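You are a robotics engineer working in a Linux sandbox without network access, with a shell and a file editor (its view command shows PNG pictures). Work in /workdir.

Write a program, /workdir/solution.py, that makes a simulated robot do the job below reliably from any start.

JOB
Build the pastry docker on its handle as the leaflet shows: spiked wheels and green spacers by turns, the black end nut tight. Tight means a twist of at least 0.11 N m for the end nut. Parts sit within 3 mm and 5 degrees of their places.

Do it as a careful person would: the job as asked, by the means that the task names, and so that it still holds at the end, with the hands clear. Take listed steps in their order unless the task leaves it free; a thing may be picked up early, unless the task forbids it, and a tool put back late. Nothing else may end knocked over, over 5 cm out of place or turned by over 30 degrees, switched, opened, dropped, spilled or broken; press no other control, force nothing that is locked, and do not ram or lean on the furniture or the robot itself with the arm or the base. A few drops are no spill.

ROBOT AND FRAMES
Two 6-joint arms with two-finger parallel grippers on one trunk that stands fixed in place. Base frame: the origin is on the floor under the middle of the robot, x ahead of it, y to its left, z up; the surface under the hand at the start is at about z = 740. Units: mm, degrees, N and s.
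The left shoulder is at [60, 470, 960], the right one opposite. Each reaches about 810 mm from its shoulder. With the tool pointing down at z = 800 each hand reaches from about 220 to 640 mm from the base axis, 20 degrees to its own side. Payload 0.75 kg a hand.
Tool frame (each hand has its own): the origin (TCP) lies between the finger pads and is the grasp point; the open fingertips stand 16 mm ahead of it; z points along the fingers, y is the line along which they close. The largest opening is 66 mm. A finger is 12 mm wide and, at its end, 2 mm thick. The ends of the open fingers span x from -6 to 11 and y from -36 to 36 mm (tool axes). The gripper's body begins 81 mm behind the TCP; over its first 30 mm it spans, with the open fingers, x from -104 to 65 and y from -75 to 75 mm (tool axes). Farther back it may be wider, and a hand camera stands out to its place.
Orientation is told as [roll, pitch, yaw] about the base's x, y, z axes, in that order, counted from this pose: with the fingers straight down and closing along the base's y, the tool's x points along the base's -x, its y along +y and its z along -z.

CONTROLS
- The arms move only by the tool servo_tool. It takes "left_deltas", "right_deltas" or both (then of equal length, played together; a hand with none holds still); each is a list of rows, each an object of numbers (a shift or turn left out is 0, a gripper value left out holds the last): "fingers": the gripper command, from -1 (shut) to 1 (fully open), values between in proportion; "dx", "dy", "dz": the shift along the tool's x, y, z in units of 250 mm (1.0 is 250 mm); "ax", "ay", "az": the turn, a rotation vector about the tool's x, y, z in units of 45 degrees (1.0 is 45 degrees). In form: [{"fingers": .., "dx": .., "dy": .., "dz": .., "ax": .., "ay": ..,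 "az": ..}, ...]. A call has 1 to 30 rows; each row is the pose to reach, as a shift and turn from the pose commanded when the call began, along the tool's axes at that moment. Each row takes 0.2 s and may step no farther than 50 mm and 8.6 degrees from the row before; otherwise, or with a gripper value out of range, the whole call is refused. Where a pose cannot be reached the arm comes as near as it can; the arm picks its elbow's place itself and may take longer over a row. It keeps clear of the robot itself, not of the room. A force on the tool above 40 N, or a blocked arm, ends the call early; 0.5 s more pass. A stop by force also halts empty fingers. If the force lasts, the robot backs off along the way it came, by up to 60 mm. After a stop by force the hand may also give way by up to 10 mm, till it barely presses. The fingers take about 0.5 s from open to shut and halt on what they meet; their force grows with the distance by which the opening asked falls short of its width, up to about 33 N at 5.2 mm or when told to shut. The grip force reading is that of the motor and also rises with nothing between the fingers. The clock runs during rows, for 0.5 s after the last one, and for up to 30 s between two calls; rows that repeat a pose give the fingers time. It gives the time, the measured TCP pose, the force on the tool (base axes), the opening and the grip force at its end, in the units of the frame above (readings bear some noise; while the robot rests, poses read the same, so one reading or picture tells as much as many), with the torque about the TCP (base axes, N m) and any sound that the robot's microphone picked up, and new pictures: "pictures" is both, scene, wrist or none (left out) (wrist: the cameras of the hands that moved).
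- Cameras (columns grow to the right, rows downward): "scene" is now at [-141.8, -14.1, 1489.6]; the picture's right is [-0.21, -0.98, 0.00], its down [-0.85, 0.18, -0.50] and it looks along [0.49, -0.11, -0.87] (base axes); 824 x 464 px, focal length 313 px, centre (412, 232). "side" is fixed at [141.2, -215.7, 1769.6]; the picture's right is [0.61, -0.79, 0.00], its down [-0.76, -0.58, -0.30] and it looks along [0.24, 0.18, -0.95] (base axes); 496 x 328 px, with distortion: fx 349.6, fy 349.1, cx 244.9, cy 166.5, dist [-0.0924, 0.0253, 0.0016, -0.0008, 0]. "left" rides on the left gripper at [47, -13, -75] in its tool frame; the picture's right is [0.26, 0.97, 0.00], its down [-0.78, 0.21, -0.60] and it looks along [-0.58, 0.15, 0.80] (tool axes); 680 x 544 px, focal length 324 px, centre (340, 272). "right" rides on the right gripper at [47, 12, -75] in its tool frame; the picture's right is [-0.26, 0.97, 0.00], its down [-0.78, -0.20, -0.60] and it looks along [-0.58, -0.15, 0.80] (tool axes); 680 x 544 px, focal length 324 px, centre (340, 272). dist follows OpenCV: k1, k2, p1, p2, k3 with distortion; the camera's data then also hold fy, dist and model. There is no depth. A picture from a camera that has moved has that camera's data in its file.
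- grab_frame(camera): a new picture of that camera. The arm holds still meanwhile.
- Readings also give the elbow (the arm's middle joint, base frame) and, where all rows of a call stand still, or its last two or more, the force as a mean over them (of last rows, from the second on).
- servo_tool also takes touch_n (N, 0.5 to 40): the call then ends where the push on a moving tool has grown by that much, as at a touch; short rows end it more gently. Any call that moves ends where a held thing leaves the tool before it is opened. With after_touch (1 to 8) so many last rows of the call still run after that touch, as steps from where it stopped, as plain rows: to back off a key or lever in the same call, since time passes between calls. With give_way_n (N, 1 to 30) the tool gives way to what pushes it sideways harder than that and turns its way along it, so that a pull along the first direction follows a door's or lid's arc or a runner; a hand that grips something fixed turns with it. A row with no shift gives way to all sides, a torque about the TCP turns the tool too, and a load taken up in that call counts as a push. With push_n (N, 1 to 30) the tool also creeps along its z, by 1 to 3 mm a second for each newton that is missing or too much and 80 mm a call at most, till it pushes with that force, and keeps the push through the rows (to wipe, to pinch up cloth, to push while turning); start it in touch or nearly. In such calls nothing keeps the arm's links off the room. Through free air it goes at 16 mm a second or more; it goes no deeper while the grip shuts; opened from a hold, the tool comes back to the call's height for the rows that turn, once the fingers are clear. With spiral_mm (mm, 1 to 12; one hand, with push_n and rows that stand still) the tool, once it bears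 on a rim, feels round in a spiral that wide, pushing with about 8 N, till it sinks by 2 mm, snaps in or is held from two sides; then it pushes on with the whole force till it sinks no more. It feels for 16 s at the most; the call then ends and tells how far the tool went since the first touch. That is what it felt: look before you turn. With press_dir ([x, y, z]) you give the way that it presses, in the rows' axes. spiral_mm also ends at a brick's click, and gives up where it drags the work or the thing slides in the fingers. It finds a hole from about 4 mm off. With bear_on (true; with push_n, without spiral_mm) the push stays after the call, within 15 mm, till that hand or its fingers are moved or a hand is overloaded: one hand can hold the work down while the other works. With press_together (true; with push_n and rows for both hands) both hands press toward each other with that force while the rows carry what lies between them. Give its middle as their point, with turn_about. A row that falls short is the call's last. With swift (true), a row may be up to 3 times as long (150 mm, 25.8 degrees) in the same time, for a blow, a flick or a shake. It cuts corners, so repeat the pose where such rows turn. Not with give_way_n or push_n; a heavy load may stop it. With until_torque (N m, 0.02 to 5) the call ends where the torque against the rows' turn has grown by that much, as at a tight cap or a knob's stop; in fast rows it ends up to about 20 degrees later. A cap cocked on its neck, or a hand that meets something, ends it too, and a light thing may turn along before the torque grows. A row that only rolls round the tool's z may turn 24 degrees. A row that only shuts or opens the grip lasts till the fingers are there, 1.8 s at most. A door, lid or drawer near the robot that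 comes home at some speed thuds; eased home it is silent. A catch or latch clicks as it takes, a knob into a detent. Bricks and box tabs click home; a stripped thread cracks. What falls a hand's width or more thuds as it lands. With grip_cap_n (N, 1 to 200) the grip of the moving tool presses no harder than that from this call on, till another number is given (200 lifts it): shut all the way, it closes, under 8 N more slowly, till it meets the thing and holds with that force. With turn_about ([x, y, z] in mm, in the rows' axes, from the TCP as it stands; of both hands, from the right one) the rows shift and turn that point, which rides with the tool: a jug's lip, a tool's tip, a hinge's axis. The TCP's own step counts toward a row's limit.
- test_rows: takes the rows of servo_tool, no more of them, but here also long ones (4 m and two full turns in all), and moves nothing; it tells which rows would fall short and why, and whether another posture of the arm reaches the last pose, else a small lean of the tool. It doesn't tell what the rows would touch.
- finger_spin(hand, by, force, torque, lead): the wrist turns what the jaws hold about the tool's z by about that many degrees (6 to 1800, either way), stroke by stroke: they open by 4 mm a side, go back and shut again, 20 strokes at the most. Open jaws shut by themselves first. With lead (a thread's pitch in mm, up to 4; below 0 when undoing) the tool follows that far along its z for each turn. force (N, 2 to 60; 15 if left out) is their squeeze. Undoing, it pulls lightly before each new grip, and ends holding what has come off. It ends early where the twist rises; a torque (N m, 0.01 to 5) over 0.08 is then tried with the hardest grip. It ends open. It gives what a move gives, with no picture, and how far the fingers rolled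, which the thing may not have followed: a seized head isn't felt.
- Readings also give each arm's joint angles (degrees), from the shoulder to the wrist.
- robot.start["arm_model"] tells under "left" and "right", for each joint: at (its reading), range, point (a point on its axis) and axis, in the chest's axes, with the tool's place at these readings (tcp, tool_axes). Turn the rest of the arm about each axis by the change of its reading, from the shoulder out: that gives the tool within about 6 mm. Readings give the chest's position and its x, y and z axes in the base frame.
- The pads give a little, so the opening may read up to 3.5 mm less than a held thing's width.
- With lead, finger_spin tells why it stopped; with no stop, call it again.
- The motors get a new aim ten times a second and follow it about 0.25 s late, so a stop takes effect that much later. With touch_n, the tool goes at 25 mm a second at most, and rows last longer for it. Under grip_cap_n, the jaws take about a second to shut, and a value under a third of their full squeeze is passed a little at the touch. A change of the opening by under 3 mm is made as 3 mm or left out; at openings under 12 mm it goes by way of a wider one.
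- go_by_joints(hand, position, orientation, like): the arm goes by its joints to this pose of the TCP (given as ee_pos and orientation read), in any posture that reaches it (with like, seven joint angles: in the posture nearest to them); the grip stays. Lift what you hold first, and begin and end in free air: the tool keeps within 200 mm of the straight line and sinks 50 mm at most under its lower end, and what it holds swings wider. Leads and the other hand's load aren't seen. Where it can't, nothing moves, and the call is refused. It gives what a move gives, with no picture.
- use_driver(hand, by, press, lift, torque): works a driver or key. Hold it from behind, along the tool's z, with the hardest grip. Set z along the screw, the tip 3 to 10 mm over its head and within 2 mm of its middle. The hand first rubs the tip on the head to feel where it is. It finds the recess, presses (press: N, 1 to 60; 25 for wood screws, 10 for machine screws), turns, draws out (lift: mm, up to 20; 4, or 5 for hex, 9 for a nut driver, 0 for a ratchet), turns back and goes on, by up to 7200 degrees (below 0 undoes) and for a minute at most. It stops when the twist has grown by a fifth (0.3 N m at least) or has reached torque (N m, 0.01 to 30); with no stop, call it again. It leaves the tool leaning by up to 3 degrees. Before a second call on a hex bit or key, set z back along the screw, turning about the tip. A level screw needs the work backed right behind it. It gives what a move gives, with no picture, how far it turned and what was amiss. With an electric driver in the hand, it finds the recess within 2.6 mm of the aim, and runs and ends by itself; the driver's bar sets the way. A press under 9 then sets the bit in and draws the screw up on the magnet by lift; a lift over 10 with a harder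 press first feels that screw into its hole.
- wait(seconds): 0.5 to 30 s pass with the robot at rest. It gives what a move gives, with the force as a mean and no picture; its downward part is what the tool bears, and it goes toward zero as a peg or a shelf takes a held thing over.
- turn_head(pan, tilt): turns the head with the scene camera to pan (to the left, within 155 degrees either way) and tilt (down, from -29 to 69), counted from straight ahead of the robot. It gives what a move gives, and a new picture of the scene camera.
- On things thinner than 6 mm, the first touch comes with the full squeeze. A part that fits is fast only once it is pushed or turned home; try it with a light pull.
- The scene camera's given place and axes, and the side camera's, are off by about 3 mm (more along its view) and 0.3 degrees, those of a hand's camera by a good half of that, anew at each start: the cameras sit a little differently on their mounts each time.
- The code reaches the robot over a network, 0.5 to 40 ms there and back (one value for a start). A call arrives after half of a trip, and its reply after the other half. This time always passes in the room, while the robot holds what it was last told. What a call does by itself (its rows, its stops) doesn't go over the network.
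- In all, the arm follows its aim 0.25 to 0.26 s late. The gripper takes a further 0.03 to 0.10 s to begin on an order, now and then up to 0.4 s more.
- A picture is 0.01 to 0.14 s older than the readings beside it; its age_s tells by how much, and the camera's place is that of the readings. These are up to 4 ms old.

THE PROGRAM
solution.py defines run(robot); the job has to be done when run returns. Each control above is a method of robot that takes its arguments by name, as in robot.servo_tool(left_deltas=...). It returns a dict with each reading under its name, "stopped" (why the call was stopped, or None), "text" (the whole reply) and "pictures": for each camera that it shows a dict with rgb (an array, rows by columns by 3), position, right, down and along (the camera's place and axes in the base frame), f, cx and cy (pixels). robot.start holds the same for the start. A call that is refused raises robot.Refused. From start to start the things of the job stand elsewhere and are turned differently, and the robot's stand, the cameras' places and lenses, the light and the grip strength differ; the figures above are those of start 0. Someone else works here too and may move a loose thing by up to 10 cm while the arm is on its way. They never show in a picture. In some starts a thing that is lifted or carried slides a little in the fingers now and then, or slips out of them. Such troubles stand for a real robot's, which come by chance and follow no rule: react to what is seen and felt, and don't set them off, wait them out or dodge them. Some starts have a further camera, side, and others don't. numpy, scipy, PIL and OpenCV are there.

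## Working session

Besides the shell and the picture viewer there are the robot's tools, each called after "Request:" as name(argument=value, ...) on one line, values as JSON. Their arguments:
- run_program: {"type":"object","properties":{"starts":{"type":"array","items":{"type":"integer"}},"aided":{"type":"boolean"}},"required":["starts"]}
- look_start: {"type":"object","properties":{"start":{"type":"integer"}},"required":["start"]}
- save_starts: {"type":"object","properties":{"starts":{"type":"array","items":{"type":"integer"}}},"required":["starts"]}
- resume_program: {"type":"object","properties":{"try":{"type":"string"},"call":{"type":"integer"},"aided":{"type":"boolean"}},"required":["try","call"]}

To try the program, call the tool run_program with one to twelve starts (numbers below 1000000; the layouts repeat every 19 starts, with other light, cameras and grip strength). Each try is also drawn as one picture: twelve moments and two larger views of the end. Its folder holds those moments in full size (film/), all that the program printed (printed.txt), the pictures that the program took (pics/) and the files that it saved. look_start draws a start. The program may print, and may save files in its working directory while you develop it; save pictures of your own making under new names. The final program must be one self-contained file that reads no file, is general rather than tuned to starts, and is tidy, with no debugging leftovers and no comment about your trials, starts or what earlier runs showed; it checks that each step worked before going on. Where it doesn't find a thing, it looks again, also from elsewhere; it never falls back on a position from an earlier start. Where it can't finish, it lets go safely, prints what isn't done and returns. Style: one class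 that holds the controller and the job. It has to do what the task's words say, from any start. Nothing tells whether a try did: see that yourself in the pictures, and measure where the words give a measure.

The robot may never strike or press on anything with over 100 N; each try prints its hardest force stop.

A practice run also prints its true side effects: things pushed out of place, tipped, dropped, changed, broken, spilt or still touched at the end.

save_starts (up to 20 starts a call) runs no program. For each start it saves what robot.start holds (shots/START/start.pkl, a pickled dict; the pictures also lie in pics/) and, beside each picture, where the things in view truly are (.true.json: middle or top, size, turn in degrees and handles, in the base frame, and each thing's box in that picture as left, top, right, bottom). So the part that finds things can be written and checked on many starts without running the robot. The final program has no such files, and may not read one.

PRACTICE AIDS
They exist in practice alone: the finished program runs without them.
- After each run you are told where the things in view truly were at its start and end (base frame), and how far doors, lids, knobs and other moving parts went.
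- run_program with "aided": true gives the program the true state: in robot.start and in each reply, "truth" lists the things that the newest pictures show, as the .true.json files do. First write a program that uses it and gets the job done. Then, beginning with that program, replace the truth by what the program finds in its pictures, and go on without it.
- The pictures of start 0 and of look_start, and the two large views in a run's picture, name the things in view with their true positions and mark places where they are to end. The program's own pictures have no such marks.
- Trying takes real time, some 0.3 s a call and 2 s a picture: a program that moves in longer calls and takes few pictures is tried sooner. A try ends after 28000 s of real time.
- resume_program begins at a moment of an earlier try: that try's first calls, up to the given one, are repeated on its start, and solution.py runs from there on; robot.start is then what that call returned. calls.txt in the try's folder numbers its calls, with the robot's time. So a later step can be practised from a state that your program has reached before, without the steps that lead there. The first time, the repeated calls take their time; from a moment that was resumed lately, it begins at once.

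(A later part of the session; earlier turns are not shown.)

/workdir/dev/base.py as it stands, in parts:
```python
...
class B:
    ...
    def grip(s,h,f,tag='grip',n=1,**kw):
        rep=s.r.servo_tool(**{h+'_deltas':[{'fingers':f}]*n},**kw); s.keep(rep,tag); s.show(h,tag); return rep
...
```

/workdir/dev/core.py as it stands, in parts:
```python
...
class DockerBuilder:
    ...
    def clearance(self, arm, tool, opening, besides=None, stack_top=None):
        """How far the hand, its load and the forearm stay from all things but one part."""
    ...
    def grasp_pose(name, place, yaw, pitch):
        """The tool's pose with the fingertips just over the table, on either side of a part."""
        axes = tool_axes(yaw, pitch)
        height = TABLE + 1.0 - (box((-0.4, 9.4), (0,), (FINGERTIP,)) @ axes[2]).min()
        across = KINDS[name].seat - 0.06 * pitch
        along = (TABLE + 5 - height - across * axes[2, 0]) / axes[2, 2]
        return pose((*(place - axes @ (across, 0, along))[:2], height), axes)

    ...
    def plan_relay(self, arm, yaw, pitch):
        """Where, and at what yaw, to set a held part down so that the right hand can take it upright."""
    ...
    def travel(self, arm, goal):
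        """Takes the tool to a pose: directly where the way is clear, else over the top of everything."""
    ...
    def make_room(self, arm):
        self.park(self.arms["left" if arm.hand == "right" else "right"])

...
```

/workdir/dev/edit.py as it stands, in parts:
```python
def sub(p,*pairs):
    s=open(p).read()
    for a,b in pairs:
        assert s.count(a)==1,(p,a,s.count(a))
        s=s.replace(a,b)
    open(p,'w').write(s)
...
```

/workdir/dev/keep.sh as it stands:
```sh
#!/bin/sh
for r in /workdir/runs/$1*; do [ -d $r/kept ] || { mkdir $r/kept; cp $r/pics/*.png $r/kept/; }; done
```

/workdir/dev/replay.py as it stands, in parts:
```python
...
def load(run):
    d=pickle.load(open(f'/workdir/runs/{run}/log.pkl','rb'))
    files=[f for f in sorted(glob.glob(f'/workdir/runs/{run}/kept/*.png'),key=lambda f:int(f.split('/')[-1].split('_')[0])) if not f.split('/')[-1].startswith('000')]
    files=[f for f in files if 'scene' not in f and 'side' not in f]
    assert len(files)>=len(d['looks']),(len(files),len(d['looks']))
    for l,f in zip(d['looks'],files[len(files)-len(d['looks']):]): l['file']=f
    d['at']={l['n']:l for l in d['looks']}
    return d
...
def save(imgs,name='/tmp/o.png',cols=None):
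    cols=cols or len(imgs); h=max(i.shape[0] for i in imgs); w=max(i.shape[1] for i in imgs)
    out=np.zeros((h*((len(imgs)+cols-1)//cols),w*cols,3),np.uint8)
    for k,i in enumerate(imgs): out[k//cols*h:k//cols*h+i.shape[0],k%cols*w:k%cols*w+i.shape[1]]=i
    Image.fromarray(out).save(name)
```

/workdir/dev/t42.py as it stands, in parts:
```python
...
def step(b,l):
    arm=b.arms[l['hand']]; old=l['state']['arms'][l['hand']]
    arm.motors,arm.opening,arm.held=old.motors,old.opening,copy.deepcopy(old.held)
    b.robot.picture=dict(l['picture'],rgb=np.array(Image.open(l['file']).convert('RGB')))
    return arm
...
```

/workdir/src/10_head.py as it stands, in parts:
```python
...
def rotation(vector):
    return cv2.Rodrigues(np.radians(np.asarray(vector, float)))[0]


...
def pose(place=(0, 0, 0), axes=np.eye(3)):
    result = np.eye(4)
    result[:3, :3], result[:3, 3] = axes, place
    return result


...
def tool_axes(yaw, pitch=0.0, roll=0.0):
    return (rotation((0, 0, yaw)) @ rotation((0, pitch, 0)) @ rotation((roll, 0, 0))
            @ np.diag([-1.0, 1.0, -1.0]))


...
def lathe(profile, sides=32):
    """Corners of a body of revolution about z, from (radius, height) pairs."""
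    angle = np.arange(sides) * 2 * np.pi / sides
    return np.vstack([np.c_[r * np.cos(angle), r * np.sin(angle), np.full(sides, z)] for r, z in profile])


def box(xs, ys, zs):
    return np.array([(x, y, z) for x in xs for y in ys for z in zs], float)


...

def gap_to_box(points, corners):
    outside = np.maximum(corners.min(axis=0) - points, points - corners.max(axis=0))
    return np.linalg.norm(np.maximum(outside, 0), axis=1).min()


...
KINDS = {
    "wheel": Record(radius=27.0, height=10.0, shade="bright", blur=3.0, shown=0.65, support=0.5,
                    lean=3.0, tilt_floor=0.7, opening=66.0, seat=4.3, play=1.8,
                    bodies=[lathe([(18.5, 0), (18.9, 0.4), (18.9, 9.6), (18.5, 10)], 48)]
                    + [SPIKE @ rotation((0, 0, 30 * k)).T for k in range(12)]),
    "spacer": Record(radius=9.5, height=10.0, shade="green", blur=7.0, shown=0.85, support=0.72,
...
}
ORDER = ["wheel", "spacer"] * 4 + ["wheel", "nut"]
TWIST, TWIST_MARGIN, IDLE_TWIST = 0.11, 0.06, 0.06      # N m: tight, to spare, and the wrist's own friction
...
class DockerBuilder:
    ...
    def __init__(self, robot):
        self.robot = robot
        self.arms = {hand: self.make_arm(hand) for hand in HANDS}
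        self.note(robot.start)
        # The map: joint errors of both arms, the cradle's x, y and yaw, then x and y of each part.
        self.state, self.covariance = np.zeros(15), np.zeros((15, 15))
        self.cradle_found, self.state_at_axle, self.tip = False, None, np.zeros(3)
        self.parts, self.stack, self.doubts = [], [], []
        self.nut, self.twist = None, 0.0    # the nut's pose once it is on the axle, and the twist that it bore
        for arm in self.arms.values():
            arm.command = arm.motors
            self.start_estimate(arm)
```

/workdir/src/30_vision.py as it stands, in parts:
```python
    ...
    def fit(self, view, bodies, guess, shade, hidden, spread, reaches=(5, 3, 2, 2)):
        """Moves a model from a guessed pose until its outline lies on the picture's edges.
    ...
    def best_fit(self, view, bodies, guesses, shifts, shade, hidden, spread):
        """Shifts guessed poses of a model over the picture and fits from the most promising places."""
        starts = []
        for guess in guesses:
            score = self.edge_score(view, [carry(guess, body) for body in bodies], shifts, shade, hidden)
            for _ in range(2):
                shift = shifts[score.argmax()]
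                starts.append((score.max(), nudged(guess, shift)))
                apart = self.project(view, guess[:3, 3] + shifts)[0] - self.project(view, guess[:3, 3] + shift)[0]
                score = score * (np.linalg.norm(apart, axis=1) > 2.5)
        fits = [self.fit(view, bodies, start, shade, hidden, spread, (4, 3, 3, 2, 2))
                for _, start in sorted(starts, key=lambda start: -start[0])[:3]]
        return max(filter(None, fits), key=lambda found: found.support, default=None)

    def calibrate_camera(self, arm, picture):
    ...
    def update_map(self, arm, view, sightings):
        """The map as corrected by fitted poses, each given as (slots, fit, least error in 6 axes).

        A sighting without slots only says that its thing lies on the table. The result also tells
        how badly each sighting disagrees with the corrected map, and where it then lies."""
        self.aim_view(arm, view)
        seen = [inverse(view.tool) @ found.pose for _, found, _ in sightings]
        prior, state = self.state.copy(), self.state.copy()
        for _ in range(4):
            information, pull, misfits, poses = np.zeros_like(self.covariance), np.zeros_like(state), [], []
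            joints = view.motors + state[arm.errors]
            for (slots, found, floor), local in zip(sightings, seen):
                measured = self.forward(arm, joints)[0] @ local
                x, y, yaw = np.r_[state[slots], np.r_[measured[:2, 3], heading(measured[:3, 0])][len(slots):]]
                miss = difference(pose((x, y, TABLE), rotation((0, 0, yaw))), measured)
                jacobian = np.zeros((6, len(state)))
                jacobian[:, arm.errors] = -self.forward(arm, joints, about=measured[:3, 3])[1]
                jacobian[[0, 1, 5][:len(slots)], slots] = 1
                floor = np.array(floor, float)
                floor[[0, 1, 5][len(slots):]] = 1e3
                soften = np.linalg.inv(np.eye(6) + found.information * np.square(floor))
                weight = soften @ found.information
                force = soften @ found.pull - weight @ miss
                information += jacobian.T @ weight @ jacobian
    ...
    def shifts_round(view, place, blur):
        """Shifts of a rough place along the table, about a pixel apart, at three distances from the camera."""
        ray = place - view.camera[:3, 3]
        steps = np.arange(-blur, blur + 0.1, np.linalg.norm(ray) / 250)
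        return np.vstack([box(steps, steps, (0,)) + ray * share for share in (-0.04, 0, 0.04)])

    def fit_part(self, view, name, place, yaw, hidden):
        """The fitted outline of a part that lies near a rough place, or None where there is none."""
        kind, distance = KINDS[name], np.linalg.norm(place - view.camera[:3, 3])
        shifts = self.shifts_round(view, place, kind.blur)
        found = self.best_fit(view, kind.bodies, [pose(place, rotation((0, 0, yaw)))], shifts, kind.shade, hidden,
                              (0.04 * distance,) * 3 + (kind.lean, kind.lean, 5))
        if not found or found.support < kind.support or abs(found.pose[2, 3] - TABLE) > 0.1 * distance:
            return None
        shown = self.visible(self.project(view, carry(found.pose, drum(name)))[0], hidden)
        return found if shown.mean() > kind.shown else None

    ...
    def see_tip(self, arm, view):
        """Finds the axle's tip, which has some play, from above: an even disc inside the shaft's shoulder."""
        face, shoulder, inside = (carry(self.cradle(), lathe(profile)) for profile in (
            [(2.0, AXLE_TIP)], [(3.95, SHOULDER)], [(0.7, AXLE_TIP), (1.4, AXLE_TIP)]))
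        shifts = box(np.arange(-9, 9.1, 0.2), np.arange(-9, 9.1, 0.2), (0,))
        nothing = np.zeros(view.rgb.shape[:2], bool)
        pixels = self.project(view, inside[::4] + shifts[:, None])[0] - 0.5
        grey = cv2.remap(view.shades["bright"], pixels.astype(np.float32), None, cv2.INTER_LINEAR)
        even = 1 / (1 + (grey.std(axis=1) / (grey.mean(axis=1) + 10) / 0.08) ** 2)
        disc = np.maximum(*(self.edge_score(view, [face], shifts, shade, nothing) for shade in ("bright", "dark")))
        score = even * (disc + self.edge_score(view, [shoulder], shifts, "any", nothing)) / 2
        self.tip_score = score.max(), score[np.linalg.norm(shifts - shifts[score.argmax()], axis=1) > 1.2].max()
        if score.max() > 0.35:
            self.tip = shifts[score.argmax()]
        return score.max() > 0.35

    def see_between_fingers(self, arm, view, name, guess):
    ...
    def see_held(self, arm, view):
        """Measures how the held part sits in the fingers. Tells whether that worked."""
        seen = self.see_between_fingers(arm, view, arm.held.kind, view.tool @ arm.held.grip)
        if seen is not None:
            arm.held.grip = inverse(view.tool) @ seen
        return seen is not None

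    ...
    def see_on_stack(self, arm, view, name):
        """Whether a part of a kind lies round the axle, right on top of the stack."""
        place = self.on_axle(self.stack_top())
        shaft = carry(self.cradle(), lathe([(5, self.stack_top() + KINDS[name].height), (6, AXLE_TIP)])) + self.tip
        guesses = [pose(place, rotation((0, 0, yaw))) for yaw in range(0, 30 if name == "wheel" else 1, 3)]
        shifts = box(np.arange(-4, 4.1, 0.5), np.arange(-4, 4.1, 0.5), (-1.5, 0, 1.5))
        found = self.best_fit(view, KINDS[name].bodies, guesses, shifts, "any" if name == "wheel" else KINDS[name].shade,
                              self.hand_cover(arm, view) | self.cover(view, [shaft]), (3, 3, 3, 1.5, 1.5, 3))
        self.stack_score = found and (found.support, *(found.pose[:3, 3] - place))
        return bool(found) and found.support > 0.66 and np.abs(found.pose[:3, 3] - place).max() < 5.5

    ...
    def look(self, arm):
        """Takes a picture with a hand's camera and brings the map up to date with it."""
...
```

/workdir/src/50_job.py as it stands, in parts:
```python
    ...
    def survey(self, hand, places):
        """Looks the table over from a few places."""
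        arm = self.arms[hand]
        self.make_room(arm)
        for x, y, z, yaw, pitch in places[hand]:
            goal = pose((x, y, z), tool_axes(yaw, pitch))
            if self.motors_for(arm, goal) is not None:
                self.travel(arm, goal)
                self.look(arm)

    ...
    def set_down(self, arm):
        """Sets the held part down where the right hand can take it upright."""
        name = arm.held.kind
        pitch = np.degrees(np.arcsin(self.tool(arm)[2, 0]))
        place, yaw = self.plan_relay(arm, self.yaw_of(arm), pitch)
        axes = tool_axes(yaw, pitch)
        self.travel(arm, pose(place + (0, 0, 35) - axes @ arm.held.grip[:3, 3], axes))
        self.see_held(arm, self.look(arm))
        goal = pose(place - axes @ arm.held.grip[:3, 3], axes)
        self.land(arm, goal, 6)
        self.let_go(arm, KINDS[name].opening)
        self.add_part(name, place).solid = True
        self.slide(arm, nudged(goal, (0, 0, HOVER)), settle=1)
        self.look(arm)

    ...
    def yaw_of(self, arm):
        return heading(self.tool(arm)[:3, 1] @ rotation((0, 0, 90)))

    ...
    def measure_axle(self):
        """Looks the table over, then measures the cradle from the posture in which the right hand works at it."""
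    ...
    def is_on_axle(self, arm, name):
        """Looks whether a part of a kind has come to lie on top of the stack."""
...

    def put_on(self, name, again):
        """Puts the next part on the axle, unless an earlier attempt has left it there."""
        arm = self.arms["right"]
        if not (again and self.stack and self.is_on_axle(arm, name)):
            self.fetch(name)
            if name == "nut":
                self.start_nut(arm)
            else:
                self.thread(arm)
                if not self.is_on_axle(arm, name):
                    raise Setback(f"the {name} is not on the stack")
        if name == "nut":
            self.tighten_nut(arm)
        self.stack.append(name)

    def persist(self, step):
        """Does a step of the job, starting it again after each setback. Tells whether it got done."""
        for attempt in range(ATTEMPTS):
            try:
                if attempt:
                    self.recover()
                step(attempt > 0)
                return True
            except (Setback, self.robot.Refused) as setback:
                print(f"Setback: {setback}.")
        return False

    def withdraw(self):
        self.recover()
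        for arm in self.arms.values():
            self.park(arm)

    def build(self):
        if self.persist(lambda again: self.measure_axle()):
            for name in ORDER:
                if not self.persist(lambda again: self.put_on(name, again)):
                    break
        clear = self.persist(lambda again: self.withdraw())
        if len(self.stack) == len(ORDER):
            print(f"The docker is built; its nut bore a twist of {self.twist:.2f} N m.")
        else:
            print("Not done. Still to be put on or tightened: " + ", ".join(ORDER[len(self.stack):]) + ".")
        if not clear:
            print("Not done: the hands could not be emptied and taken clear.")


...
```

```bash
cd /workdir && python3 - <<'E'
import sys; sys.path.insert(0,'dev')
from edit import *
sub('src/10_head.py',
("""ORDER = ["wheel",""","""SPACER_TOP = lathe([(9.3, 9.8)])             # all that shows of a spacer whose wall is in deep shadow
ORDER = ["wheel","""),
("""        self.parts, self.stack, self.doubts = [], [], []
""","""        self.parts, self.stack, self.doubts = [], [], []
        self.offered = False                # whether the next part has been brought to the axle
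"""))
sub('src/30_vision.py',
("""        shifts = self.shifts_round(view, place, kind.blur)
        found = self.best_fit(view, kind.bodies, [pose(place, rotation((0, 0, yaw)))], shifts, kind.shade, hidden,
                              (0.04 * distance,) * 3 + (kind.lean, kind.lean, 5))
        if not found""","""        guess, shifts = pose(place, rotation((0, 0, yaw))), self.shifts_round(view, place, kind.blur)
        spread = (0.04 * distance,) * 3 + (kind.lean, kind.lean, 5)
        found = best_supported(self.best_fit(view, bodies, [guess], shifts, kind.shade, hidden, spread)
                               for bodies in [kind.bodies] + [[SPACER_TOP]] * (name == "spacer"))
        if not found"""),
("""        fits = [self.fit(view, bodies, start, shade, hidden, spread, (4, 3, 3, 2, 2))
                for _, start in sorted(starts, key=lambda start: -start[0])[:3]]
        return max(filter(None, fits), key=lambda found: found.support, default=None)
""","""        return best_supported(self.fit(view, bodies, start, shade, hidden, spread, (4, 3, 3, 2, 2))
                              for _, start in sorted(starts, key=lambda start: -start[0])[:3])
"""),
("""        shifts = box(np.arange(-9, 9.1, 0.2), np.arange(-9, 9.1, 0.2), (0,))
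""","""        shifts = box(np.arange(-7, 7.1, 0.2), np.arange(-7, 7.1, 0.2), (0,))
"""),
("""        if score.max() > 0.35:
            self.tip = shifts[score.argmax()]
        return score.max() > 0.35
""","""        if score.max() < 0.35:
            return False
        former, self.tip = self.tip, shifts[score.argmax()]
        return score.max() > 0.55 or np.linalg.norm(self.tip - former) < 0.9
"""),
("""        \"\"\"Finds the axle's tip, which has some play, from above: an even disc inside the shaft's shoulder.\"\"\"
""","""        \"\"\"Finds the axle's tip, which has some play, from above: an even disc inside the shaft's shoulder.

        Tells whether it is plain to see, or at least where the last picture had it.\"\"\"
"""),
("""found.support > 0.66 and np.abs(found.pose[:3, 3] - place).max() < 5.5""","""found.support > 0.68 and np.linalg.norm(found.pose[:3, 3] - place) < 7.5"""))
sub('src/10_head.py',
("""def gap_to_box(""","""def best_supported(fits):
    return max(filter(None, fits), key=lambda found: found.support, default=None)


def gap_to_box("""))
sub('src/50_job.py',
("""        place, yaw = self.plan_relay(arm, self.yaw_of(arm), pitch)
        axes = tool_axes(yaw, pitch)
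        self.travel(arm, pose(place + (0, 0, 35) - axes @ arm.held.grip[:3, 3], axes))
        self.see_held(arm, self.look(arm))
""","""        for _ in range(4):
            place, yaw = self.plan_relay(arm, self.yaw_of(arm), pitch)
            axes = tool_axes(yaw, pitch)
            self.travel(arm, pose(place + (0, 0, 35) - axes @ arm.held.grip[:3, 3], axes))
            self.see_held(arm, self.look(arm))
            if self.clearance(arm, self.grasp_pose(name, place, yaw, pitch), KINDS[name].opening) > 1:
                break
"""),
("""        self.make_room(arm)
        self.travel(arm, goal)
        self.state[arm.errors]""","""        self.make_room(arm)
        self.offered |= bool(arm.held)
        self.travel(arm, goal)
        self.state[arm.errors]"""),
("""    def put_on(self, name, again):""","""    def put_on(self, name):"""),
("""(again and self.stack and self.is_on_axle(arm, name))""","""(self.offered and self.is_on_axle(arm, name))"""),
("""        self.stack.append(name)
""","""        self.stack.append(name)
        self.offered = False
"""),
("""    def persist(self, step):""","""    def persist(self, step, *arguments):"""),
("""step(attempt > 0)""","""step(*arguments)"""),
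("""self.persist(lambda again: self.measure_axle())""","""self.persist(self.measure_axle)"""),
("""self.persist(lambda again: self.put_on(name, again))""","""self.persist(self.put_on, name)"""),
("""self.persist(lambda again: self.withdraw())""","""self.persist(self.withdraw)"""))
E
./mk.sh dev; python3 dev/t49.py 024_start21 43 | cut -c1-250
```

```text
1500 solution.py
43 spacer [ 304. -163.] dist 160 ('sup 0.70', array([ 306.48, -163.44,  732.61]), array([-0.,  0.]), 'shown 1.00') True
43 spacer [ 361. -245.] dist 207 ('sup 1.00', array([ 358.54, -242.78,  742.49]), array([-0., -0.]), 'shown 1.00') True
43 spacer [ 408. -248.] dist 235 ('sup 1.00', array([ 405.15, -245.95,  743.58]), array([-0.,  0.]), 'shown 1.00') True
 kept [('spacer', array([ 300., -165.])), ('spacer', array([ 357., -247.])), ('spacer', array([ 406., -251.]))]
 map [('w', [453.0, 61.0]), ('w', [312.0, 82.0]), ('w', [506.0, -47.0]), ('s', [298.0, -174.0]), ('s', [402.0, -362.0]), ('n', [508.0, -343.0]), ('s', [403.0, -259.0]), ('w', [295.0, -41.0]), ('s', [355.0, -255.0])]
```

Request:
run_program(starts=[23,26,38,39,40,41,42,43,44,45,46,47], aided=true)

```text
start 23: the program ran to its end; ended at 446 s after 334 calls; force stops 0; side effects: none; picture: runs/025_start23/film.png
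truly, at the start (base frame, mm): spiked wheel middle [260.0, -52.0, 745.0], turned -60.0 degrees; green spacer middle [286.0, -164.0, 745.0], turned -74.0 degrees; spiked wheel middle [254.0, 50.0, 745.0], turned -56.0 degrees; green spacer middle [307.0, -214.0, 745.0], turned 52.0 degrees; spiked wheel middle [376.0, -19.0, 745.0], turned -58.0 degrees; green spacer middle [526.0, -216.0, 745.0], turned -173.0 degrees; spiked wheel middle [429.0, 156.0, 745.0], turned 26.0 degrees; green spacer middle [331.0, -322.0, 745.0], turned -125.0 degrees; spiked wheel middle [531.0, -21.0, 745.0], turned -111.0 degrees; end nut middle [434.0, -236.0, 748.0], turned 179.0 degrees; docker handle middle [447.0, -134.0, 812.0], turned -84.0 degrees; screw spindle middle [390.0, 332.0, 774.0], turned -84.0 degrees; large thumb nut middle [274.0, 289.0, 748.0], turned -84.0 degrees; spindle block middle [390.0, 332.0, 757.0], turned -84.0 degrees; large thumb nut middle [267.0, 349.0, 748.0], turned -84.0 degrees; docker leaflet middle [709.0, -12.0, 873.0], turned -75.0 degrees
truly, at the end (base frame, mm): spiked wheel middle [362.0, -144.0, 818.0], turned -54.0 degrees; green spacer middle [362.0, -144.0, 789.0], turned -22.0 degrees; spiked wheel middle [362.0, -144.0, 799.0], turned -25.0 degrees; green spacer middle [362.0, -144.0, 809.0], turned 59.0 degrees; spiked wheel middle [361.0, -144.0, 779.0], turned -18.0 degrees; green spacer middle [362.0, -144.0, 848.0], turned -106.0 degrees; spiked wheel middle [362.0, -144.0, 838.0], turned 37.0 degrees; green spacer middle [362.0, -144.0, 828.0], turned -92.0 degrees; spiked wheel middle [362.0, -144.0, 858.0], turned -85.0 degrees; end nut middle [362.0, -144.0, 874.0], turned 75.0 degrees; screw spindle middle [390.0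, 332.0, 774.0], turned -84.0 degrees; large thumb nut middle [267.0, 349.0, 748.0], turned -84.0 degrees; large thumb nut middle [274.0, 289.0, 748.0], turned -84.0 degrees; spindle block middle [390.0, 332.0, 757.0], turned -84.0 degrees; press bridge middle [198.0, 472.0, 749.0], turned -84.0 degrees; press stand middle [330.0, 507.0, 820.0], turned -84.0 degrees
The docker is built; its nut bore a twist of 0.21 N m.

start 26: the program ran to its end; ended at 451 s after 345 calls; force stops 0; side effects: none; picture: runs/025_start26/film.png
truly, at the start (base frame, mm): spiked wheel middle [339.0, -58.0, 745.0], turned -63.0 degrees; green spacer middle [488.0, -271.0, 745.0], turned 137.0 degrees; spiked wheel middle [308.0, 54.0, 745.0], turned -63.0 degrees; green spacer middle [469.0, -223.0, 745.0], turned -18.0 degrees; spiked wheel middle [433.0, -50.0, 745.0], turned -92.0 degrees; green spacer middle [311.0, -242.0, 745.0], turned 118.0 degrees; spiked wheel middle [394.0, 124.0, 745.0], turned 84.0 degrees; green spacer middle [501.0, -330.0, 745.0], turned 149.0 degrees; spiked wheel middle [544.0, 25.0, 745.0], turned -42.0 degrees; end nut middle [556.0, -203.0, 748.0], turned 82.0 degrees; large thumb nut middle [381.0, 293.0, 748.0], turned -91.0 degrees; docker handle middle [496.0, -149.0, 812.0], turned -91.0 degrees; screw spindle middle [502.0, 320.0, 774.0], turned -91.0 degrees; large thumb nut middle [382.0, 353.0, 748.0], turned -91.0 degrees; spindle block middle [502.0, 320.0, 757.0], turned -91.0 degrees; press bridge middle [330.0, 484.0, 749.0], turned -91.0 degrees
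truly, at the end (base frame, mm): spiked wheel middle [411.0, -146.0, 818.0], turned -94.0 degrees; green spacer middle [411.0, -147.0, 809.0], turned 146.0 degrees; spiked wheel middle [411.0, -147.0, 799.0], turned -34.0 degrees; green spacer middle [411.0, -147.0, 789.0], turned -65.0 degrees; spiked wheel middle [411.0, -147.0, 779.0], turned -94.0 degrees; green spacer middle [411.0, -146.0, 848.0], turned 129.0 degrees; spiked wheel middle [411.0, -146.0, 838.0], turned 86.0 degrees; green spacer middle [411.0, -146.0, 828.0], turned 161.0 degrees; spiked wheel middle [411.0, -146.0, 858.0], turned -33.0 degrees; end nut middle [412.0, -146.0, 874.0], turned -75.0 degrees; large thumb nut middle [382.0, 353.0, 748.0], turned -91.0 degrees; large thumb nut middle [381.0, 293.0, 748.0], turned -91.0 degrees; press bridge middle [330.0, 484.0, 749.0], turned -91.0 degrees; screw spindle middle [502.0, 320.0, 774.0], turned -91.0 degrees; spindle block middle [502.0, 320.0, 757.0], turned -91.0 degrees; press stand middle [465.0, 501.0, 820.0], turned -91.0 degrees
Setback: the wheel is not where it was seen.
Setback: the nut is not where it was seen.
The docker is built; its nut bore a twist of 0.23 N m.

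start 38: the program ran to its end; ended at 483 s after 366 calls; force stops 0; side effects: none; picture: runs/025_start38/film.png
truly, at the start (base frame, mm): spiked wheel middle [303.0, -153.0, 745.0], turned -118.0 degrees; green spacer middle [451.0, -367.0, 745.0], turned 100.0 degrees; spiked wheel middle [344.0, 59.0, 745.0], turned -77.0 degrees; green spacer middle [265.0, -281.0, 745.0], turned 55.0 degrees; spiked wheel middle [469.0, -26.0, 745.0], turned 113.0 degrees; green spacer middle [462.0, -304.0, 745.0], turned -73.0 degrees; spiked wheel middle [441.0, 112.0, 745.0], turned -141.0 degrees; green spacer middle [381.0, -330.0, 745.0], turned -133.0 degrees; spiked wheel middle [534.0, 80.0, 745.0], turned 93.0 degrees; end nut middle [529.0, -215.0, 748.0], turned -48.0 degrees; large thumb nut middle [323.0, 290.0, 748.0], turned -86.0 degrees; docker handle middle [480.0, -139.0, 812.0], turned -86.0 degrees; screw spindle middle [441.0, 329.0, 774.0], turned -86.0 degrees; spindle block middle [441.0, 329.0, 757.0], turned -86.0 degrees; large thumb nut middle [319.0, 350.0, 748.0], turned -86.0 degrees
truly, at the end (base frame, mm): spiked wheel middle [394.0, -145.0, 779.0], turned -56.0 degrees; green spacer middle [394.0, -144.0, 809.0], turned 130.0 degrees; spiked wheel middle [395.0, -145.0, 799.0], turned -56.0 degrees; green spacer middle [395.0, -144.0, 848.0], turned 74.0 degrees; spiked wheel middle [395.0, -144.0, 838.0], turned 124.0 degrees; green spacer middle [394.0, -145.0, 789.0], turned -53.0 degrees; spiked wheel middle [394.0, -145.0, 818.0], turned -115.0 degrees; green spacer middle [394.0, -144.0, 828.0], turned -115.0 degrees; spiked wheel middle [394.0, -144.0, 858.0], turned 125.0 degrees; end nut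 middle [395.0, -144.0, 874.0], turned 79.0 degrees; large thumb nut middle [319.0, 350.0, 748.0], turned -86.0 degrees; large thumb nut middle [323.0, 290.0, 748.0], turned -86.0 degrees; screw spindle middle [441.0, 329.0, 774.0], turned -86.0 degrees; press bridge middle [254.0, 475.0, 749.0], turned -86.0 degrees; spindle block middle [441.0, 329.0, 757.0], turned -86.0 degrees; press stand middle [387.0, 506.0, 820.0], turned -86.0 degrees
The docker is built; its nut bore a twist of 0.23 N m.

start 39: the program ran to its end; ended at 495 s after 389 calls; force stops 0; side effects: none; picture: runs/025_start39/film.png
truly, at the start (base frame, mm): spiked wheel middle [250.0, -32.0, 745.0], turned -128.0 degrees; green spacer middle [291.0, -214.0, 745.0], turned 69.0 degrees; spiked wheel middle [336.0, 144.0, 745.0], turned -43.0 degrees; green spacer middle [339.0, -227.0, 745.0], turned -13.0 degrees; spiked wheel middle [428.0, 4.0, 745.0], turned -111.0 degrees; green spacer middle [510.0, -212.0, 745.0], turned 87.0 degrees; spiked wheel middle [451.0, 118.0, 745.0], turned -16.0 degrees; green spacer middle [238.0, -252.0, 745.0], turned 126.0 degrees; spiked wheel middle [531.0, 45.0, 745.0], turned -87.0 degrees; end nut middle [433.0, -223.0, 748.0], turned -71.0 degrees; docker handle middle [444.0, -118.0, 812.0], turned -95.0 degrees; large thumb nut middle [358.0, 331.0, 748.0], turned -95.0 degrees; screw spindle middle [480.0, 350.0, 774.0], turned -95.0 degrees; large thumb nut middle [363.0, 390.0, 748.0], turned -95.0 degrees; spindle block middle [480.0, 350.0, 757.0], turned -95.0 degrees
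truly, at the end (base frame, mm): spiked wheel middle [359.0, -111.0, 779.0], turned -95.0 degrees; green spacer middle [359.0, -111.0, 809.0], turned 78.0 degrees; spiked wheel middle [359.0, -111.0, 819.0], turned -36.0 degrees; green spacer middle [359.0, -111.0, 789.0], turned -5.0 degrees; spiked wheel middle [359.0, -111.0, 838.0], turned -96.0 degrees; green spacer middle [359.0, -112.0, 848.0], turned 30.0 degrees; spiked wheel middle [359.0, -111.0, 799.0], turned -5.0 degrees; green spacer middle [358.0, -111.0, 828.0], turned 165.0 degrees; spiked wheel middle [359.0, -112.0, 858.0], turned -156.0 degrees; end nut middle [359.0, -112.0, 874.0], turned 133.0 degrees; large thumb nut middle [358.0, 331.0, 748.0], turned -95.0 degrees; large thumb nut middle [363.0, 390.0, 748.0], turned -95.0 degrees; screw spindle middle [480.0, 350.0, 774.0], turned -95.0 degrees; press bridge middle [319.0, 525.0, 749.0], turned -95.0 degrees; spindle block middle [480.0, 350.0, 757.0], turned -95.0 degrees; wooden tin lid middle [344.0, -532.0, 760.0], turned -95.0 degrees
Setback: the wheel is not where it was seen.
The docker is built; its nut bore a twist of 0.20 N m.

start 40: the program ran to its end; ended at 453 s after 353 calls; force stops 0; side effects: none; picture: runs/025_start40/film.png
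truly, at the start (base frame, mm): spiked wheel middle [296.0, -36.0, 745.0], turned -126.0 degrees; green spacer middle [298.0, -167.0, 745.0], turned -52.0 degrees; spiked wheel middle [312.0, 86.0, 745.0], turned -66.0 degrees; green spacer middle [396.0, -351.0, 745.0], turned 146.0 degrees; spiked wheel middle [397.0, -31.0, 745.0], turned -52.0 degrees; green spacer middle [352.0, -248.0, 745.0], turned -14.0 degrees; spiked wheel middle [453.0, 63.0, 745.0], turned 112.0 degrees; green spacer middle [398.0, -252.0, 745.0], turned 108.0 degrees; spiked wheel middle [504.0, -44.0, 745.0], turned 39.0 degrees; end nut middle [500.0, -334.0, 748.0], turned 171.0 degrees; docker handle middle [452.0, -156.0, 812.0], turned -95.0 degrees; large thumb nut middle [366.0, 293.0, 748.0], turned -95.0 degrees; screw spindle middle [488.0, 313.0, 774.0], turned -95.0 degrees; large thumb nut middle [371.0, 353.0, 748.0], turned -95.0 degrees; spindle block middle [488.0, 313.0, 757.0], turned -95.0 degrees; docker leaflet middle [688.0, -130.0, 873.0], turned -92.0 degrees
truly, at the end (base frame, mm): spiked wheel middle [369.0, -148.0, 799.0], turned -130.0 degrees; spiked wheel middle [369.0, -148.0, 838.0], turned -70.0 degrees; green spacer middle [369.0, -148.0, 828.0], turned 155.0 degrees; spiked wheel middle [369.0, -148.0, 779.0], turned -36.0 degrees; green spacer middle [369.0, -148.0, 809.0], turned -10.0 degrees; spiked wheel middle [369.0, -148.0, 818.0], turned 110.0 degrees; green spacer middle [369.0, -148.0, 848.0], turned 124.0 degrees; spiked wheel middle [369.0, -148.0, 858.0], turned -17.0 degrees; end nut middle [369.0, -148.0, 874.0], turned -15.0 degrees; large thumb nut middle [371.0, 353.0, 748.0], turned -95.0 degrees; large thumb nut middle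 [366.0, 293.0, 748.0], turned -95.0 degrees; press bridge middle [328.0, 487.0, 749.0], turned -95.0 degrees; screw spindle middle [488.0, 313.0, 774.0], turned -95.0 degrees; spindle block middle [488.0, 313.0, 757.0], turned -95.0 degrees; docker handle middle [453.0, -156.0, 812.0], turned -95.0 degrees; press stand middle [464.0, 496.0, 820.0], turned -95.0 degrees
The docker is built; its nut bore a twist of 0.19 N m.

start 41: the program ran to its end; ended at 282 s after 178 calls; force stops 0; side effects: none; picture: runs/025_start41/film.png
truly, at the start (base frame, mm): spiked wheel middle [270.0, 73.0, 745.0], turned 0.0 degrees; green spacer middle [331.0, -183.0, 745.0], turned 131.0 degrees; spiked wheel middle [422.0, 190.0, 745.0], turned 22.0 degrees; green spacer middle [394.0, -234.0, 745.0], turned -159.0 degrees; spiked wheel middle [409.0, 11.0, 745.0], turned -179.0 degrees; green spacer middle [288.0, -154.0, 745.0], turned -2.0 degrees; spiked wheel middle [425.0, 97.0, 745.0], turned 58.0 degrees; green spacer middle [258.0, -189.0, 745.0], turned -173.0 degrees; spiked wheel middle [496.0, -31.0, 745.0], turned -97.0 degrees; end nut middle [484.0, -207.0, 748.0], turned -54.0 degrees; docker handle middle [417.0, -102.0, 812.0], turned -97.0 degrees; large thumb nut middle [345.0, 349.0, 748.0], turned -97.0 degrees; screw spindle middle [468.0, 365.0, 774.0], turned -97.0 degrees; large thumb nut middle [352.0, 409.0, 748.0], turned -97.0 degrees; spindle block middle [468.0, 365.0, 757.0], turned -97.0 degrees
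truly, at the end (base frame, mm): spiked wheel middle [270.0, 73.0, 745.0], turned 0.0 degrees; green spacer middle [331.0, -183.0, 745.0], turned 131.0 degrees; spiked wheel middle [422.0, 190.0, 745.0], turned 22.0 degrees; green spacer middle [394.0, -234.0, 745.0], turned -159.0 degrees; spiked wheel middle [409.0, 11.0, 745.0], turned -179.0 degrees; green spacer middle [288.0, -154.0, 745.0], turned -2.0 degrees; spiked wheel middle [425.0, 97.0, 745.0], turned 58.0 degrees; green spacer middle [258.0, -189.0, 745.0], turned -173.0 degrees; spiked wheel middle [496.0, -31.0, 745.0], turned -97.0 degrees; end nut middle [484.0, -207.0, 748.0], turned -54.0 degrees; large thumb nut middle [345.0, 349.0, 748.0], turned -97.0 degrees; large thumb nut middle [352.0, 409.0, 748.0], turned -97.0 degrees; screw spindle middle [468.0, 365.0, 774.0], turned -97.0 degrees; wooden tin lid middle [305.0, -513.0, 760.0], turned -97.0 degrees; spindle block middle [468.0, 365.0, 757.0], turned -97.0 degrees; press bridge middle [313.0, 544.0, 749.0], turned -97.0 degrees
Setback: the handle's cradle was not found.
Setback: the handle's cradle was not found.
Setback: the handle's cradle was not found.
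Setback: the handle's cradle was not found.
Setback: the handle's cradle was not found.
Setback: the handle's cradle was not found.
Setback: the handle's cradle was not found.
Setback: the handle's cradle was not found.
Not done. Still to be put on or tightened: wheel, spacer, wheel, spacer, wheel, spacer, wheel, spacer, wheel, nut.

start 42: the program ran to its end; ended at 420 s after 312 calls; force stops 0; side effects: none; picture: runs/025_start42/film.png
truly, at the start (base frame, mm): spiked wheel middle [260.0, -52.0, 745.0], turned -60.0 degrees; green spacer middle [286.0, -164.0, 745.0], turned -74.0 degrees; spiked wheel middle [254.0, 50.0, 745.0], turned -56.0 degrees; green spacer middle [307.0, -214.0, 745.0], turned 52.0 degrees; spiked wheel middle [376.0, -19.0, 745.0], turned -58.0 degrees; green spacer middle [526.0, -216.0, 745.0], turned -173.0 degrees; spiked wheel middle [429.0, 156.0, 745.0], turned 26.0 degrees; green spacer middle [331.0, -322.0, 745.0], turned -125.0 degrees; spiked wheel middle [531.0, -21.0, 745.0], turned -111.0 degrees; end nut middle [434.0, -236.0, 748.0], turned 179.0 degrees; docker handle middle [447.0, -134.0, 812.0], turned -84.0 degrees; screw spindle middle [390.0, 332.0, 774.0], turned -84.0 degrees; large thumb nut middle [274.0, 289.0, 748.0], turned -84.0 degrees; spindle block middle [390.0, 332.0, 757.0], turned -84.0 degrees; large thumb nut middle [267.0, 349.0, 748.0], turned -84.0 degrees; docker leaflet middle [709.0, -12.0, 873.0], turned -75.0 degrees
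truly, at the end (base frame, mm): spiked wheel middle [361.0, -143.0, 818.0], turned -33.0 degrees; green spacer middle [361.0, -143.0, 789.0], turned -32.0 degrees; spiked wheel middle [361.0, -143.0, 799.0], turned -24.0 degrees; green spacer middle [361.0, -143.0, 809.0], turned 57.0 degrees; spiked wheel middle [361.0, -144.0, 779.0], turned -27.0 degrees; spiked wheel middle [361.0, -143.0, 838.0], turned 25.0 degrees; green spacer middle [361.0, -143.0, 828.0], turned -110.0 degrees; spiked wheel middle [361.0, -143.0, 858.0], turned -74.0 degrees; end nut middle [361.0, -143.0, 874.0], turned 22.0 degrees; screw spindle middle [390.0, 332.0, 774.0], turned -84.0 degrees; large thumb nut middle [267.0, 349.0, 748.0], turned -84.0 degrees; large thumb nut middle [274.0, 289.0, 748.0], turned -84.0 degrees; spindle block middle [390.0, 332.0, 757.0], turned -84.0 degrees; press bridge middle [198.0, 472.0, 749.0], turned -84.0 degrees; press stand middle [330.0, 507.0, 820.0], turned -84.0 degrees; docker handle middle [445.0, -134.0, 812.0], turned -84.0 degrees
Setback: the wheel is not where it was seen.
The docker is built; its nut bore a twist of 0.20 N m.

start 43: the program ran to its end; ended at 454 s after 336 calls; force stops 0; side effects: none; picture: runs/025_start43/film.png
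truly, at the start (base frame, mm): spiked wheel middle [229.0, -117.0, 745.0], turned -114.0 degrees; green spacer middle [377.0, -257.0, 745.0], turned 26.0 degrees; spiked wheel middle [246.0, -36.0, 745.0], turned -90.0 degrees; green spacer middle [253.0, -282.0, 745.0], turned -72.0 degrees; spiked wheel middle [343.0, -65.0, 745.0], turned -50.0 degrees; green spacer middle [403.0, -370.0, 745.0], turned 0.0 degrees; spiked wheel middle [411.0, 97.0, 745.0], turned -18.0 degrees; green spacer middle [282.0, -336.0, 745.0], turned -74.0 degrees; spiked wheel middle [451.0, -16.0, 745.0], turned -73.0 degrees; end nut middle [439.0, -326.0, 748.0], turned -140.0 degrees; docker handle middle [375.0, -171.0, 812.0], turned -96.0 degrees; docker leaflet middle [622.0, -179.0, 873.0], turned -93.0 degrees; large thumb nut middle [295.0, 280.0, 748.0], turned -96.0 degrees; screw spindle middle [418.0, 297.0, 774.0], turned -96.0 degrees; spindle block middle [418.0, 297.0, 757.0], turned -96.0 degrees; large thumb nut middle [301.0, 339.0, 748.0], turned -96.0 degrees
truly, at the end (base frame, mm): spiked wheel middle [289.0, -162.0, 779.0], turned 84.0 degrees; green spacer middle [289.0, -163.0, 848.0], turned -16.0 degrees; spiked wheel middle [290.0, -162.0, 818.0], turned -69.0 degrees; green spacer middle [289.0, -162.0, 809.0], turned -53.0 degrees; spiked wheel middle [289.0, -162.0, 799.0], turned -36.0 degrees; spiked wheel middle [289.0, -163.0, 838.0], turned -8.0 degrees; green spacer middle [289.0, -162.0, 789.0], turned -57.0 degrees; spiked wheel middle [289.0, -163.0, 858.0], turned -67.0 degrees; end nut middle [290.0, -163.0, 874.0], turned 142.0 degrees; large thumb nut middle [301.0, 339.0, 748.0], turned -96.0 degrees; large thumb nut middle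 [295.0, 280.0, 748.0], turned -96.0 degrees; screw spindle middle [418.0, 297.0, 774.0], turned -96.0 degrees; docker handle middle [373.0, -171.0, 812.0], turned -96.0 degrees; spindle block middle [418.0, 297.0, 757.0], turned -96.0 degrees; press bridge middle [259.0, 474.0, 749.0], turned -96.0 degrees; press stand middle [396.0, 481.0, 820.0], turned -96.0 degrees
Setback: the wheel slipped out of the right hand.
The docker is built; its nut bore a twist of 0.22 N m.

start 44: the program ran to its end; ended at 498 s after 376 calls; force stops 0; side effects: none; picture: runs/025_start44/film.png
truly, at the start (base frame, mm): spiked wheel middle [329.0, -115.0, 745.0], turned -74.0 degrees; green spacer middle [302.0, -181.0, 745.0], turned 69.0 degrees; spiked wheel middle [370.0, 48.0, 745.0], turned -71.0 degrees; green spacer middle [523.0, -337.0, 745.0], turned -115.0 degrees; spiked wheel middle [459.0, 1.0, 745.0], turned 25.0 degrees; green spacer middle [411.0, -190.0, 745.0], turned 92.0 degrees; spiked wheel middle [532.0, 99.0, 745.0], turned 8.0 degrees; green spacer middle [368.0, -206.0, 745.0], turned 139.0 degrees; spiked wheel middle [548.0, -19.0, 745.0], turned -161.0 degrees; end nut middle [596.0, -317.0, 748.0], turned -117.0 degrees; docker handle middle [504.0, -115.0, 812.0], turned -89.0 degrees; large thumb nut middle [374.0, 323.0, 748.0], turned -89.0 degrees
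truly, at the end (base frame, mm): spiked wheel middle [420.0, -116.0, 799.0], turned -58.0 degrees; spiked wheel middle [420.0, -116.0, 779.0], turned -89.0 degrees; green spacer middle [420.0, -117.0, 828.0], turned -96.0 degrees; spiked wheel middle [420.0, -117.0, 838.0], turned 33.0 degrees; green spacer middle [420.0, -116.0, 789.0], turned 64.0 degrees; spiked wheel middle [420.0, -117.0, 818.0], turned 32.0 degrees; green spacer middle [420.0, -117.0, 809.0], turned 158.0 degrees; spiked wheel middle [420.0, -117.0, 858.0], turned -56.0 degrees; end nut middle [420.0, -117.0, 874.0], turned -114.0 degrees; large thumb nut middle [374.0, 323.0, 748.0], turned -89.0 degrees; large thumb nut middle [373.0, 383.0, 748.0], turned -89.0 degrees; screw spindle middle [493.0, 355.0, 774.0], turned -89.0 degrees; press bridge middle [316.0, 512.0, 749.0], turned -89.0 degrees; spindle block middle [493.0, 355.0, 757.0], turned -89.0 degrees; press stand middle [451.0, 534.0, 820.0], turned -89.0 degrees; wooden tin lid middle [445.0, -537.0, 760.0], turned -89.0 degrees
Setback: the wheel is not where it was seen.
The docker is built; its nut bore a twist of 0.19 N m.

start 45: the program ran to its end; ended at 505 s after 375 calls; force stops 0; side effects: none; picture: runs/025_start45/film.png
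truly, at the start (base frame, mm): spiked wheel middle [339.0, -58.0, 745.0], turned -63.0 degrees; green spacer middle [488.0, -271.0, 745.0], turned 137.0 degrees; spiked wheel middle [308.0, 54.0, 745.0], turned -63.0 degrees; green spacer middle [469.0, -223.0, 745.0], turned -18.0 degrees; spiked wheel middle [433.0, -50.0, 745.0], turned -92.0 degrees; green spacer middle [311.0, -242.0, 745.0], turned 118.0 degrees; spiked wheel middle [394.0, 124.0, 745.0], turned 84.0 degrees; green spacer middle [501.0, -330.0, 745.0], turned 149.0 degrees; spiked wheel middle [544.0, 25.0, 745.0], turned -42.0 degrees; end nut middle [556.0, -203.0, 748.0], turned 82.0 degrees; large thumb nut middle [381.0, 293.0, 748.0], turned -91.0 degrees; screw spindle middle [502.0, 320.0, 774.0], turned -91.0 degrees; large thumb nut middle [382.0, 353.0, 748.0], turned -91.0 degrees; docker handle middle [496.0, -149.0, 812.0], turned -91.0 degrees; spindle block middle [502.0, 320.0, 757.0], turned -91.0 degrees; press bridge middle [330.0, 484.0, 749.0], turned -91.0 degrees
truly, at the end (base frame, mm): spiked wheel middle [412.0, -147.0, 818.0], turned -62.0 degrees; green spacer middle [413.0, -147.0, 809.0], turned 151.0 degrees; spiked wheel middle [412.0, -148.0, 799.0], turned -31.0 degrees; green spacer middle [412.0, -147.0, 789.0], turned -63.0 degrees; spiked wheel middle [412.0, -147.0, 779.0], turned -93.0 degrees; green spacer middle [412.0, -147.0, 848.0], turned 130.0 degrees; spiked wheel middle [412.0, -147.0, 838.0], turned 89.0 degrees; green spacer middle [412.0, -147.0, 828.0], turned 165.0 degrees; spiked wheel middle [412.0, -147.0, 858.0], turned -32.0 degrees; end nut middle [412.0, -147.0, 874.0], turned -78.0 degrees; large thumb nut middle [382.0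, 353.0, 748.0], turned -91.0 degrees; large thumb nut middle [381.0, 293.0, 748.0], turned -91.0 degrees; press bridge middle [330.0, 484.0, 749.0], turned -91.0 degrees; screw spindle middle [502.0, 320.0, 774.0], turned -91.0 degrees; spindle block middle [502.0, 320.0, 757.0], turned -91.0 degrees; press stand middle [465.0, 501.0, 820.0], turned -91.0 degrees
Setback: the nut is not where it was seen.
Setback: the nut is not where it was seen.
The docker is built; its nut bore a twist of 0.18 N m.

start 46: the program ran to its end; ended at 497 s after 378 calls; force stops 0; side effects: none; picture: runs/025_start46/film.png
truly, at the start (base frame, mm): spiked wheel middle [273.0, -23.0, 745.0], turned -127.0 degrees; green spacer middle [284.0, -213.0, 745.0], turned 36.0 degrees; spiked wheel middle [321.0, 116.0, 745.0], turned -66.0 degrees; green spacer middle [218.0, -242.0, 745.0], turned -149.0 degrees; spiked wheel middle [403.0, -28.0, 745.0], turned -155.0 degrees; green spacer middle [410.0, -214.0, 745.0], turned 145.0 degrees; spiked wheel middle [445.0, 96.0, 745.0], turned -104.0 degrees; green spacer middle [508.0, -284.0, 745.0], turned -135.0 degrees; spiked wheel middle [521.0, 14.0, 745.0], turned -95.0 degrees; end nut middle [490.0, -228.0, 748.0], turned 23.0 degrees; large thumb nut middle [361.0, 314.0, 748.0], turned -96.0 degrees; docker handle middle [439.0, -136.0, 812.0], turned -96.0 degrees; screw spindle middle [483.0, 331.0, 774.0], turned -96.0 degrees; large thumb nut middle [367.0, 374.0, 748.0], turned -96.0 degrees; spindle block middle [483.0, 331.0, 757.0], turned -96.0 degrees
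truly, at the end (base frame, mm): spiked wheel middle [355.0, -127.0, 799.0], turned -125.0 degrees; green spacer middle [355.0, -126.0, 828.0], turned 46.0 degrees; spiked wheel middle [355.0, -126.0, 838.0], turned -65.0 degrees; green spacer middle [355.0, -126.0, 848.0], turned 39.0 degrees; spiked wheel middle [354.0, -127.0, 779.0], turned -155.0 degrees; spiked wheel middle [355.0, -126.0, 818.0], turned -94.0 degrees; green spacer middle [355.0, -127.0, 789.0], turned 100.0 degrees; spiked wheel middle [355.0, -126.0, 858.0], turned -96.0 degrees; end nut middle [355.0, -126.0, 874.0], turned 158.0 degrees; large thumb nut middle [361.0, 314.0, 748.0], turned -96.0 degrees; large thumb nut middle [367.0, 374.0, 748.0], turned -96.0 degrees; screw spindle middle [483.0, 331.0, 774.0], turned -96.0 degrees; press bridge middle [326.0, 509.0, 749.0], turned -96.0 degrees; spindle block middle [483.0, 331.0, 757.0], turned -96.0 degrees; wooden tin lid middle [332.0, -549.0, 760.0], turned -96.0 degrees; docker handle middle [438.0, -136.0, 812.0], turned -96.0 degrees
Setback: the spacer is not where it was seen.
The docker is built; its nut bore a twist of 0.19 N m.

start 47: the program ran to its end; ended at 503 s after 378 calls; force stops 0; side effects: none; picture: runs/025_start47/film.png
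truly, at the start (base frame, mm): spiked wheel middle [229.0, -44.0, 745.0], turned 56.0 degrees; green spacer middle [251.0, -297.0, 745.0], turned -85.0 degrees; spiked wheel middle [428.0, 113.0, 745.0], turned 1.0 degrees; green spacer middle [204.0, -384.0, 745.0], turned -166.0 degrees; spiked wheel middle [329.0, -94.0, 745.0], turned 138.0 degrees; green spacer middle [324.0, -266.0, 745.0], turned 45.0 degrees; spiked wheel middle [443.0, 23.0, 745.0], turned 22.0 degrees; green spacer middle [454.0, -248.0, 745.0], turned 113.0 degrees; spiked wheel middle [466.0, -73.0, 745.0], turned 72.0 degrees; end nut middle [405.0, -413.0, 748.0], turned -159.0 degrees; docker handle middle [417.0, -187.0, 812.0], turned -90.0 degrees; screw spindle middle [413.0, 283.0, 774.0], turned -90.0 degrees; large thumb nut middle [293.0, 252.0, 748.0], turned -90.0 degrees; spindle block middle [413.0, 283.0, 757.0], turned -90.0 degrees; large thumb nut middle [293.0, 312.0, 748.0], turned -90.0 degrees; docker leaflet middle [702.0, -184.0, 873.0], turned -96.0 degrees
truly, at the end (base frame, mm): spiked wheel middle [334.0, -187.0, 818.0], turned -121.0 degrees; green spacer middle [334.0, -187.0, 809.0], turned -56.0 degrees; spiked wheel middle [334.0, -187.0, 858.0], turned 29.0 degrees; green spacer middle [334.0, -187.0, 828.0], turned -130.0 degrees; spiked wheel middle [334.0, -187.0, 779.0], turned 148.0 degrees; green spacer middle [334.0, -187.0, 789.0], turned 38.0 degrees; spiked wheel middle [334.0, -187.0, 838.0], turned 26.0 degrees; spiked wheel middle [334.0, -187.0, 799.0], turned 119.0 degrees; end nut middle [334.0, -187.0, 874.0], turned 46.0 degrees; large thumb nut middle [293.0, 312.0, 748.0], turned -90.0 degrees; screw spindle middle [413.0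, 283.0, 774.0], turned -90.0 degrees; large thumb nut middle [293.0, 252.0, 748.0], turned -90.0 degrees; press bridge middle [237.0, 442.0, 749.0], turned -90.0 degrees; press stand middle [372.0, 463.0, 820.0], turned -90.0 degrees; spindle block middle [413.0, 283.0, 757.0], turned -90.0 degrees; docker handle middle [418.0, -187.0, 812.0], turned -90.0 degrees
Setback: the wheel is not where it was seen.
Setback: the wheel slipped out of the right hand.
The docker is built; its nut bore a twist of 0.19 N m.
```

```bash
cd /workdir && dev/keep.sh 025; python3 dev/t42.py 025_start41 v 2>&1 | cut -c1-200 | head -20; python3 - <<'E'
import sys; sys.path.insert(0,'dev')
from replay import *
d=load('025_start41')
save([np.array(Image.open(l['file']).convert('RGB')) for l in d['looks'][3:9]],cols=3)
E
```

```text
numpy/_core/fromnumeric.py:3860: RuntimeWarning: Mean of empty slice.
  return _methods._mean(a, axis=axis, dtype=dtype,
numpy/_core/_methods.py:144: RuntimeWarning: invalid value encountered in scalar divide
  ret = ret.dtype.type(ret / rcount)
    16 right False 1.0 [-2.02 -8.19  1.  ] 0.9s
025_start41 dz nan
```

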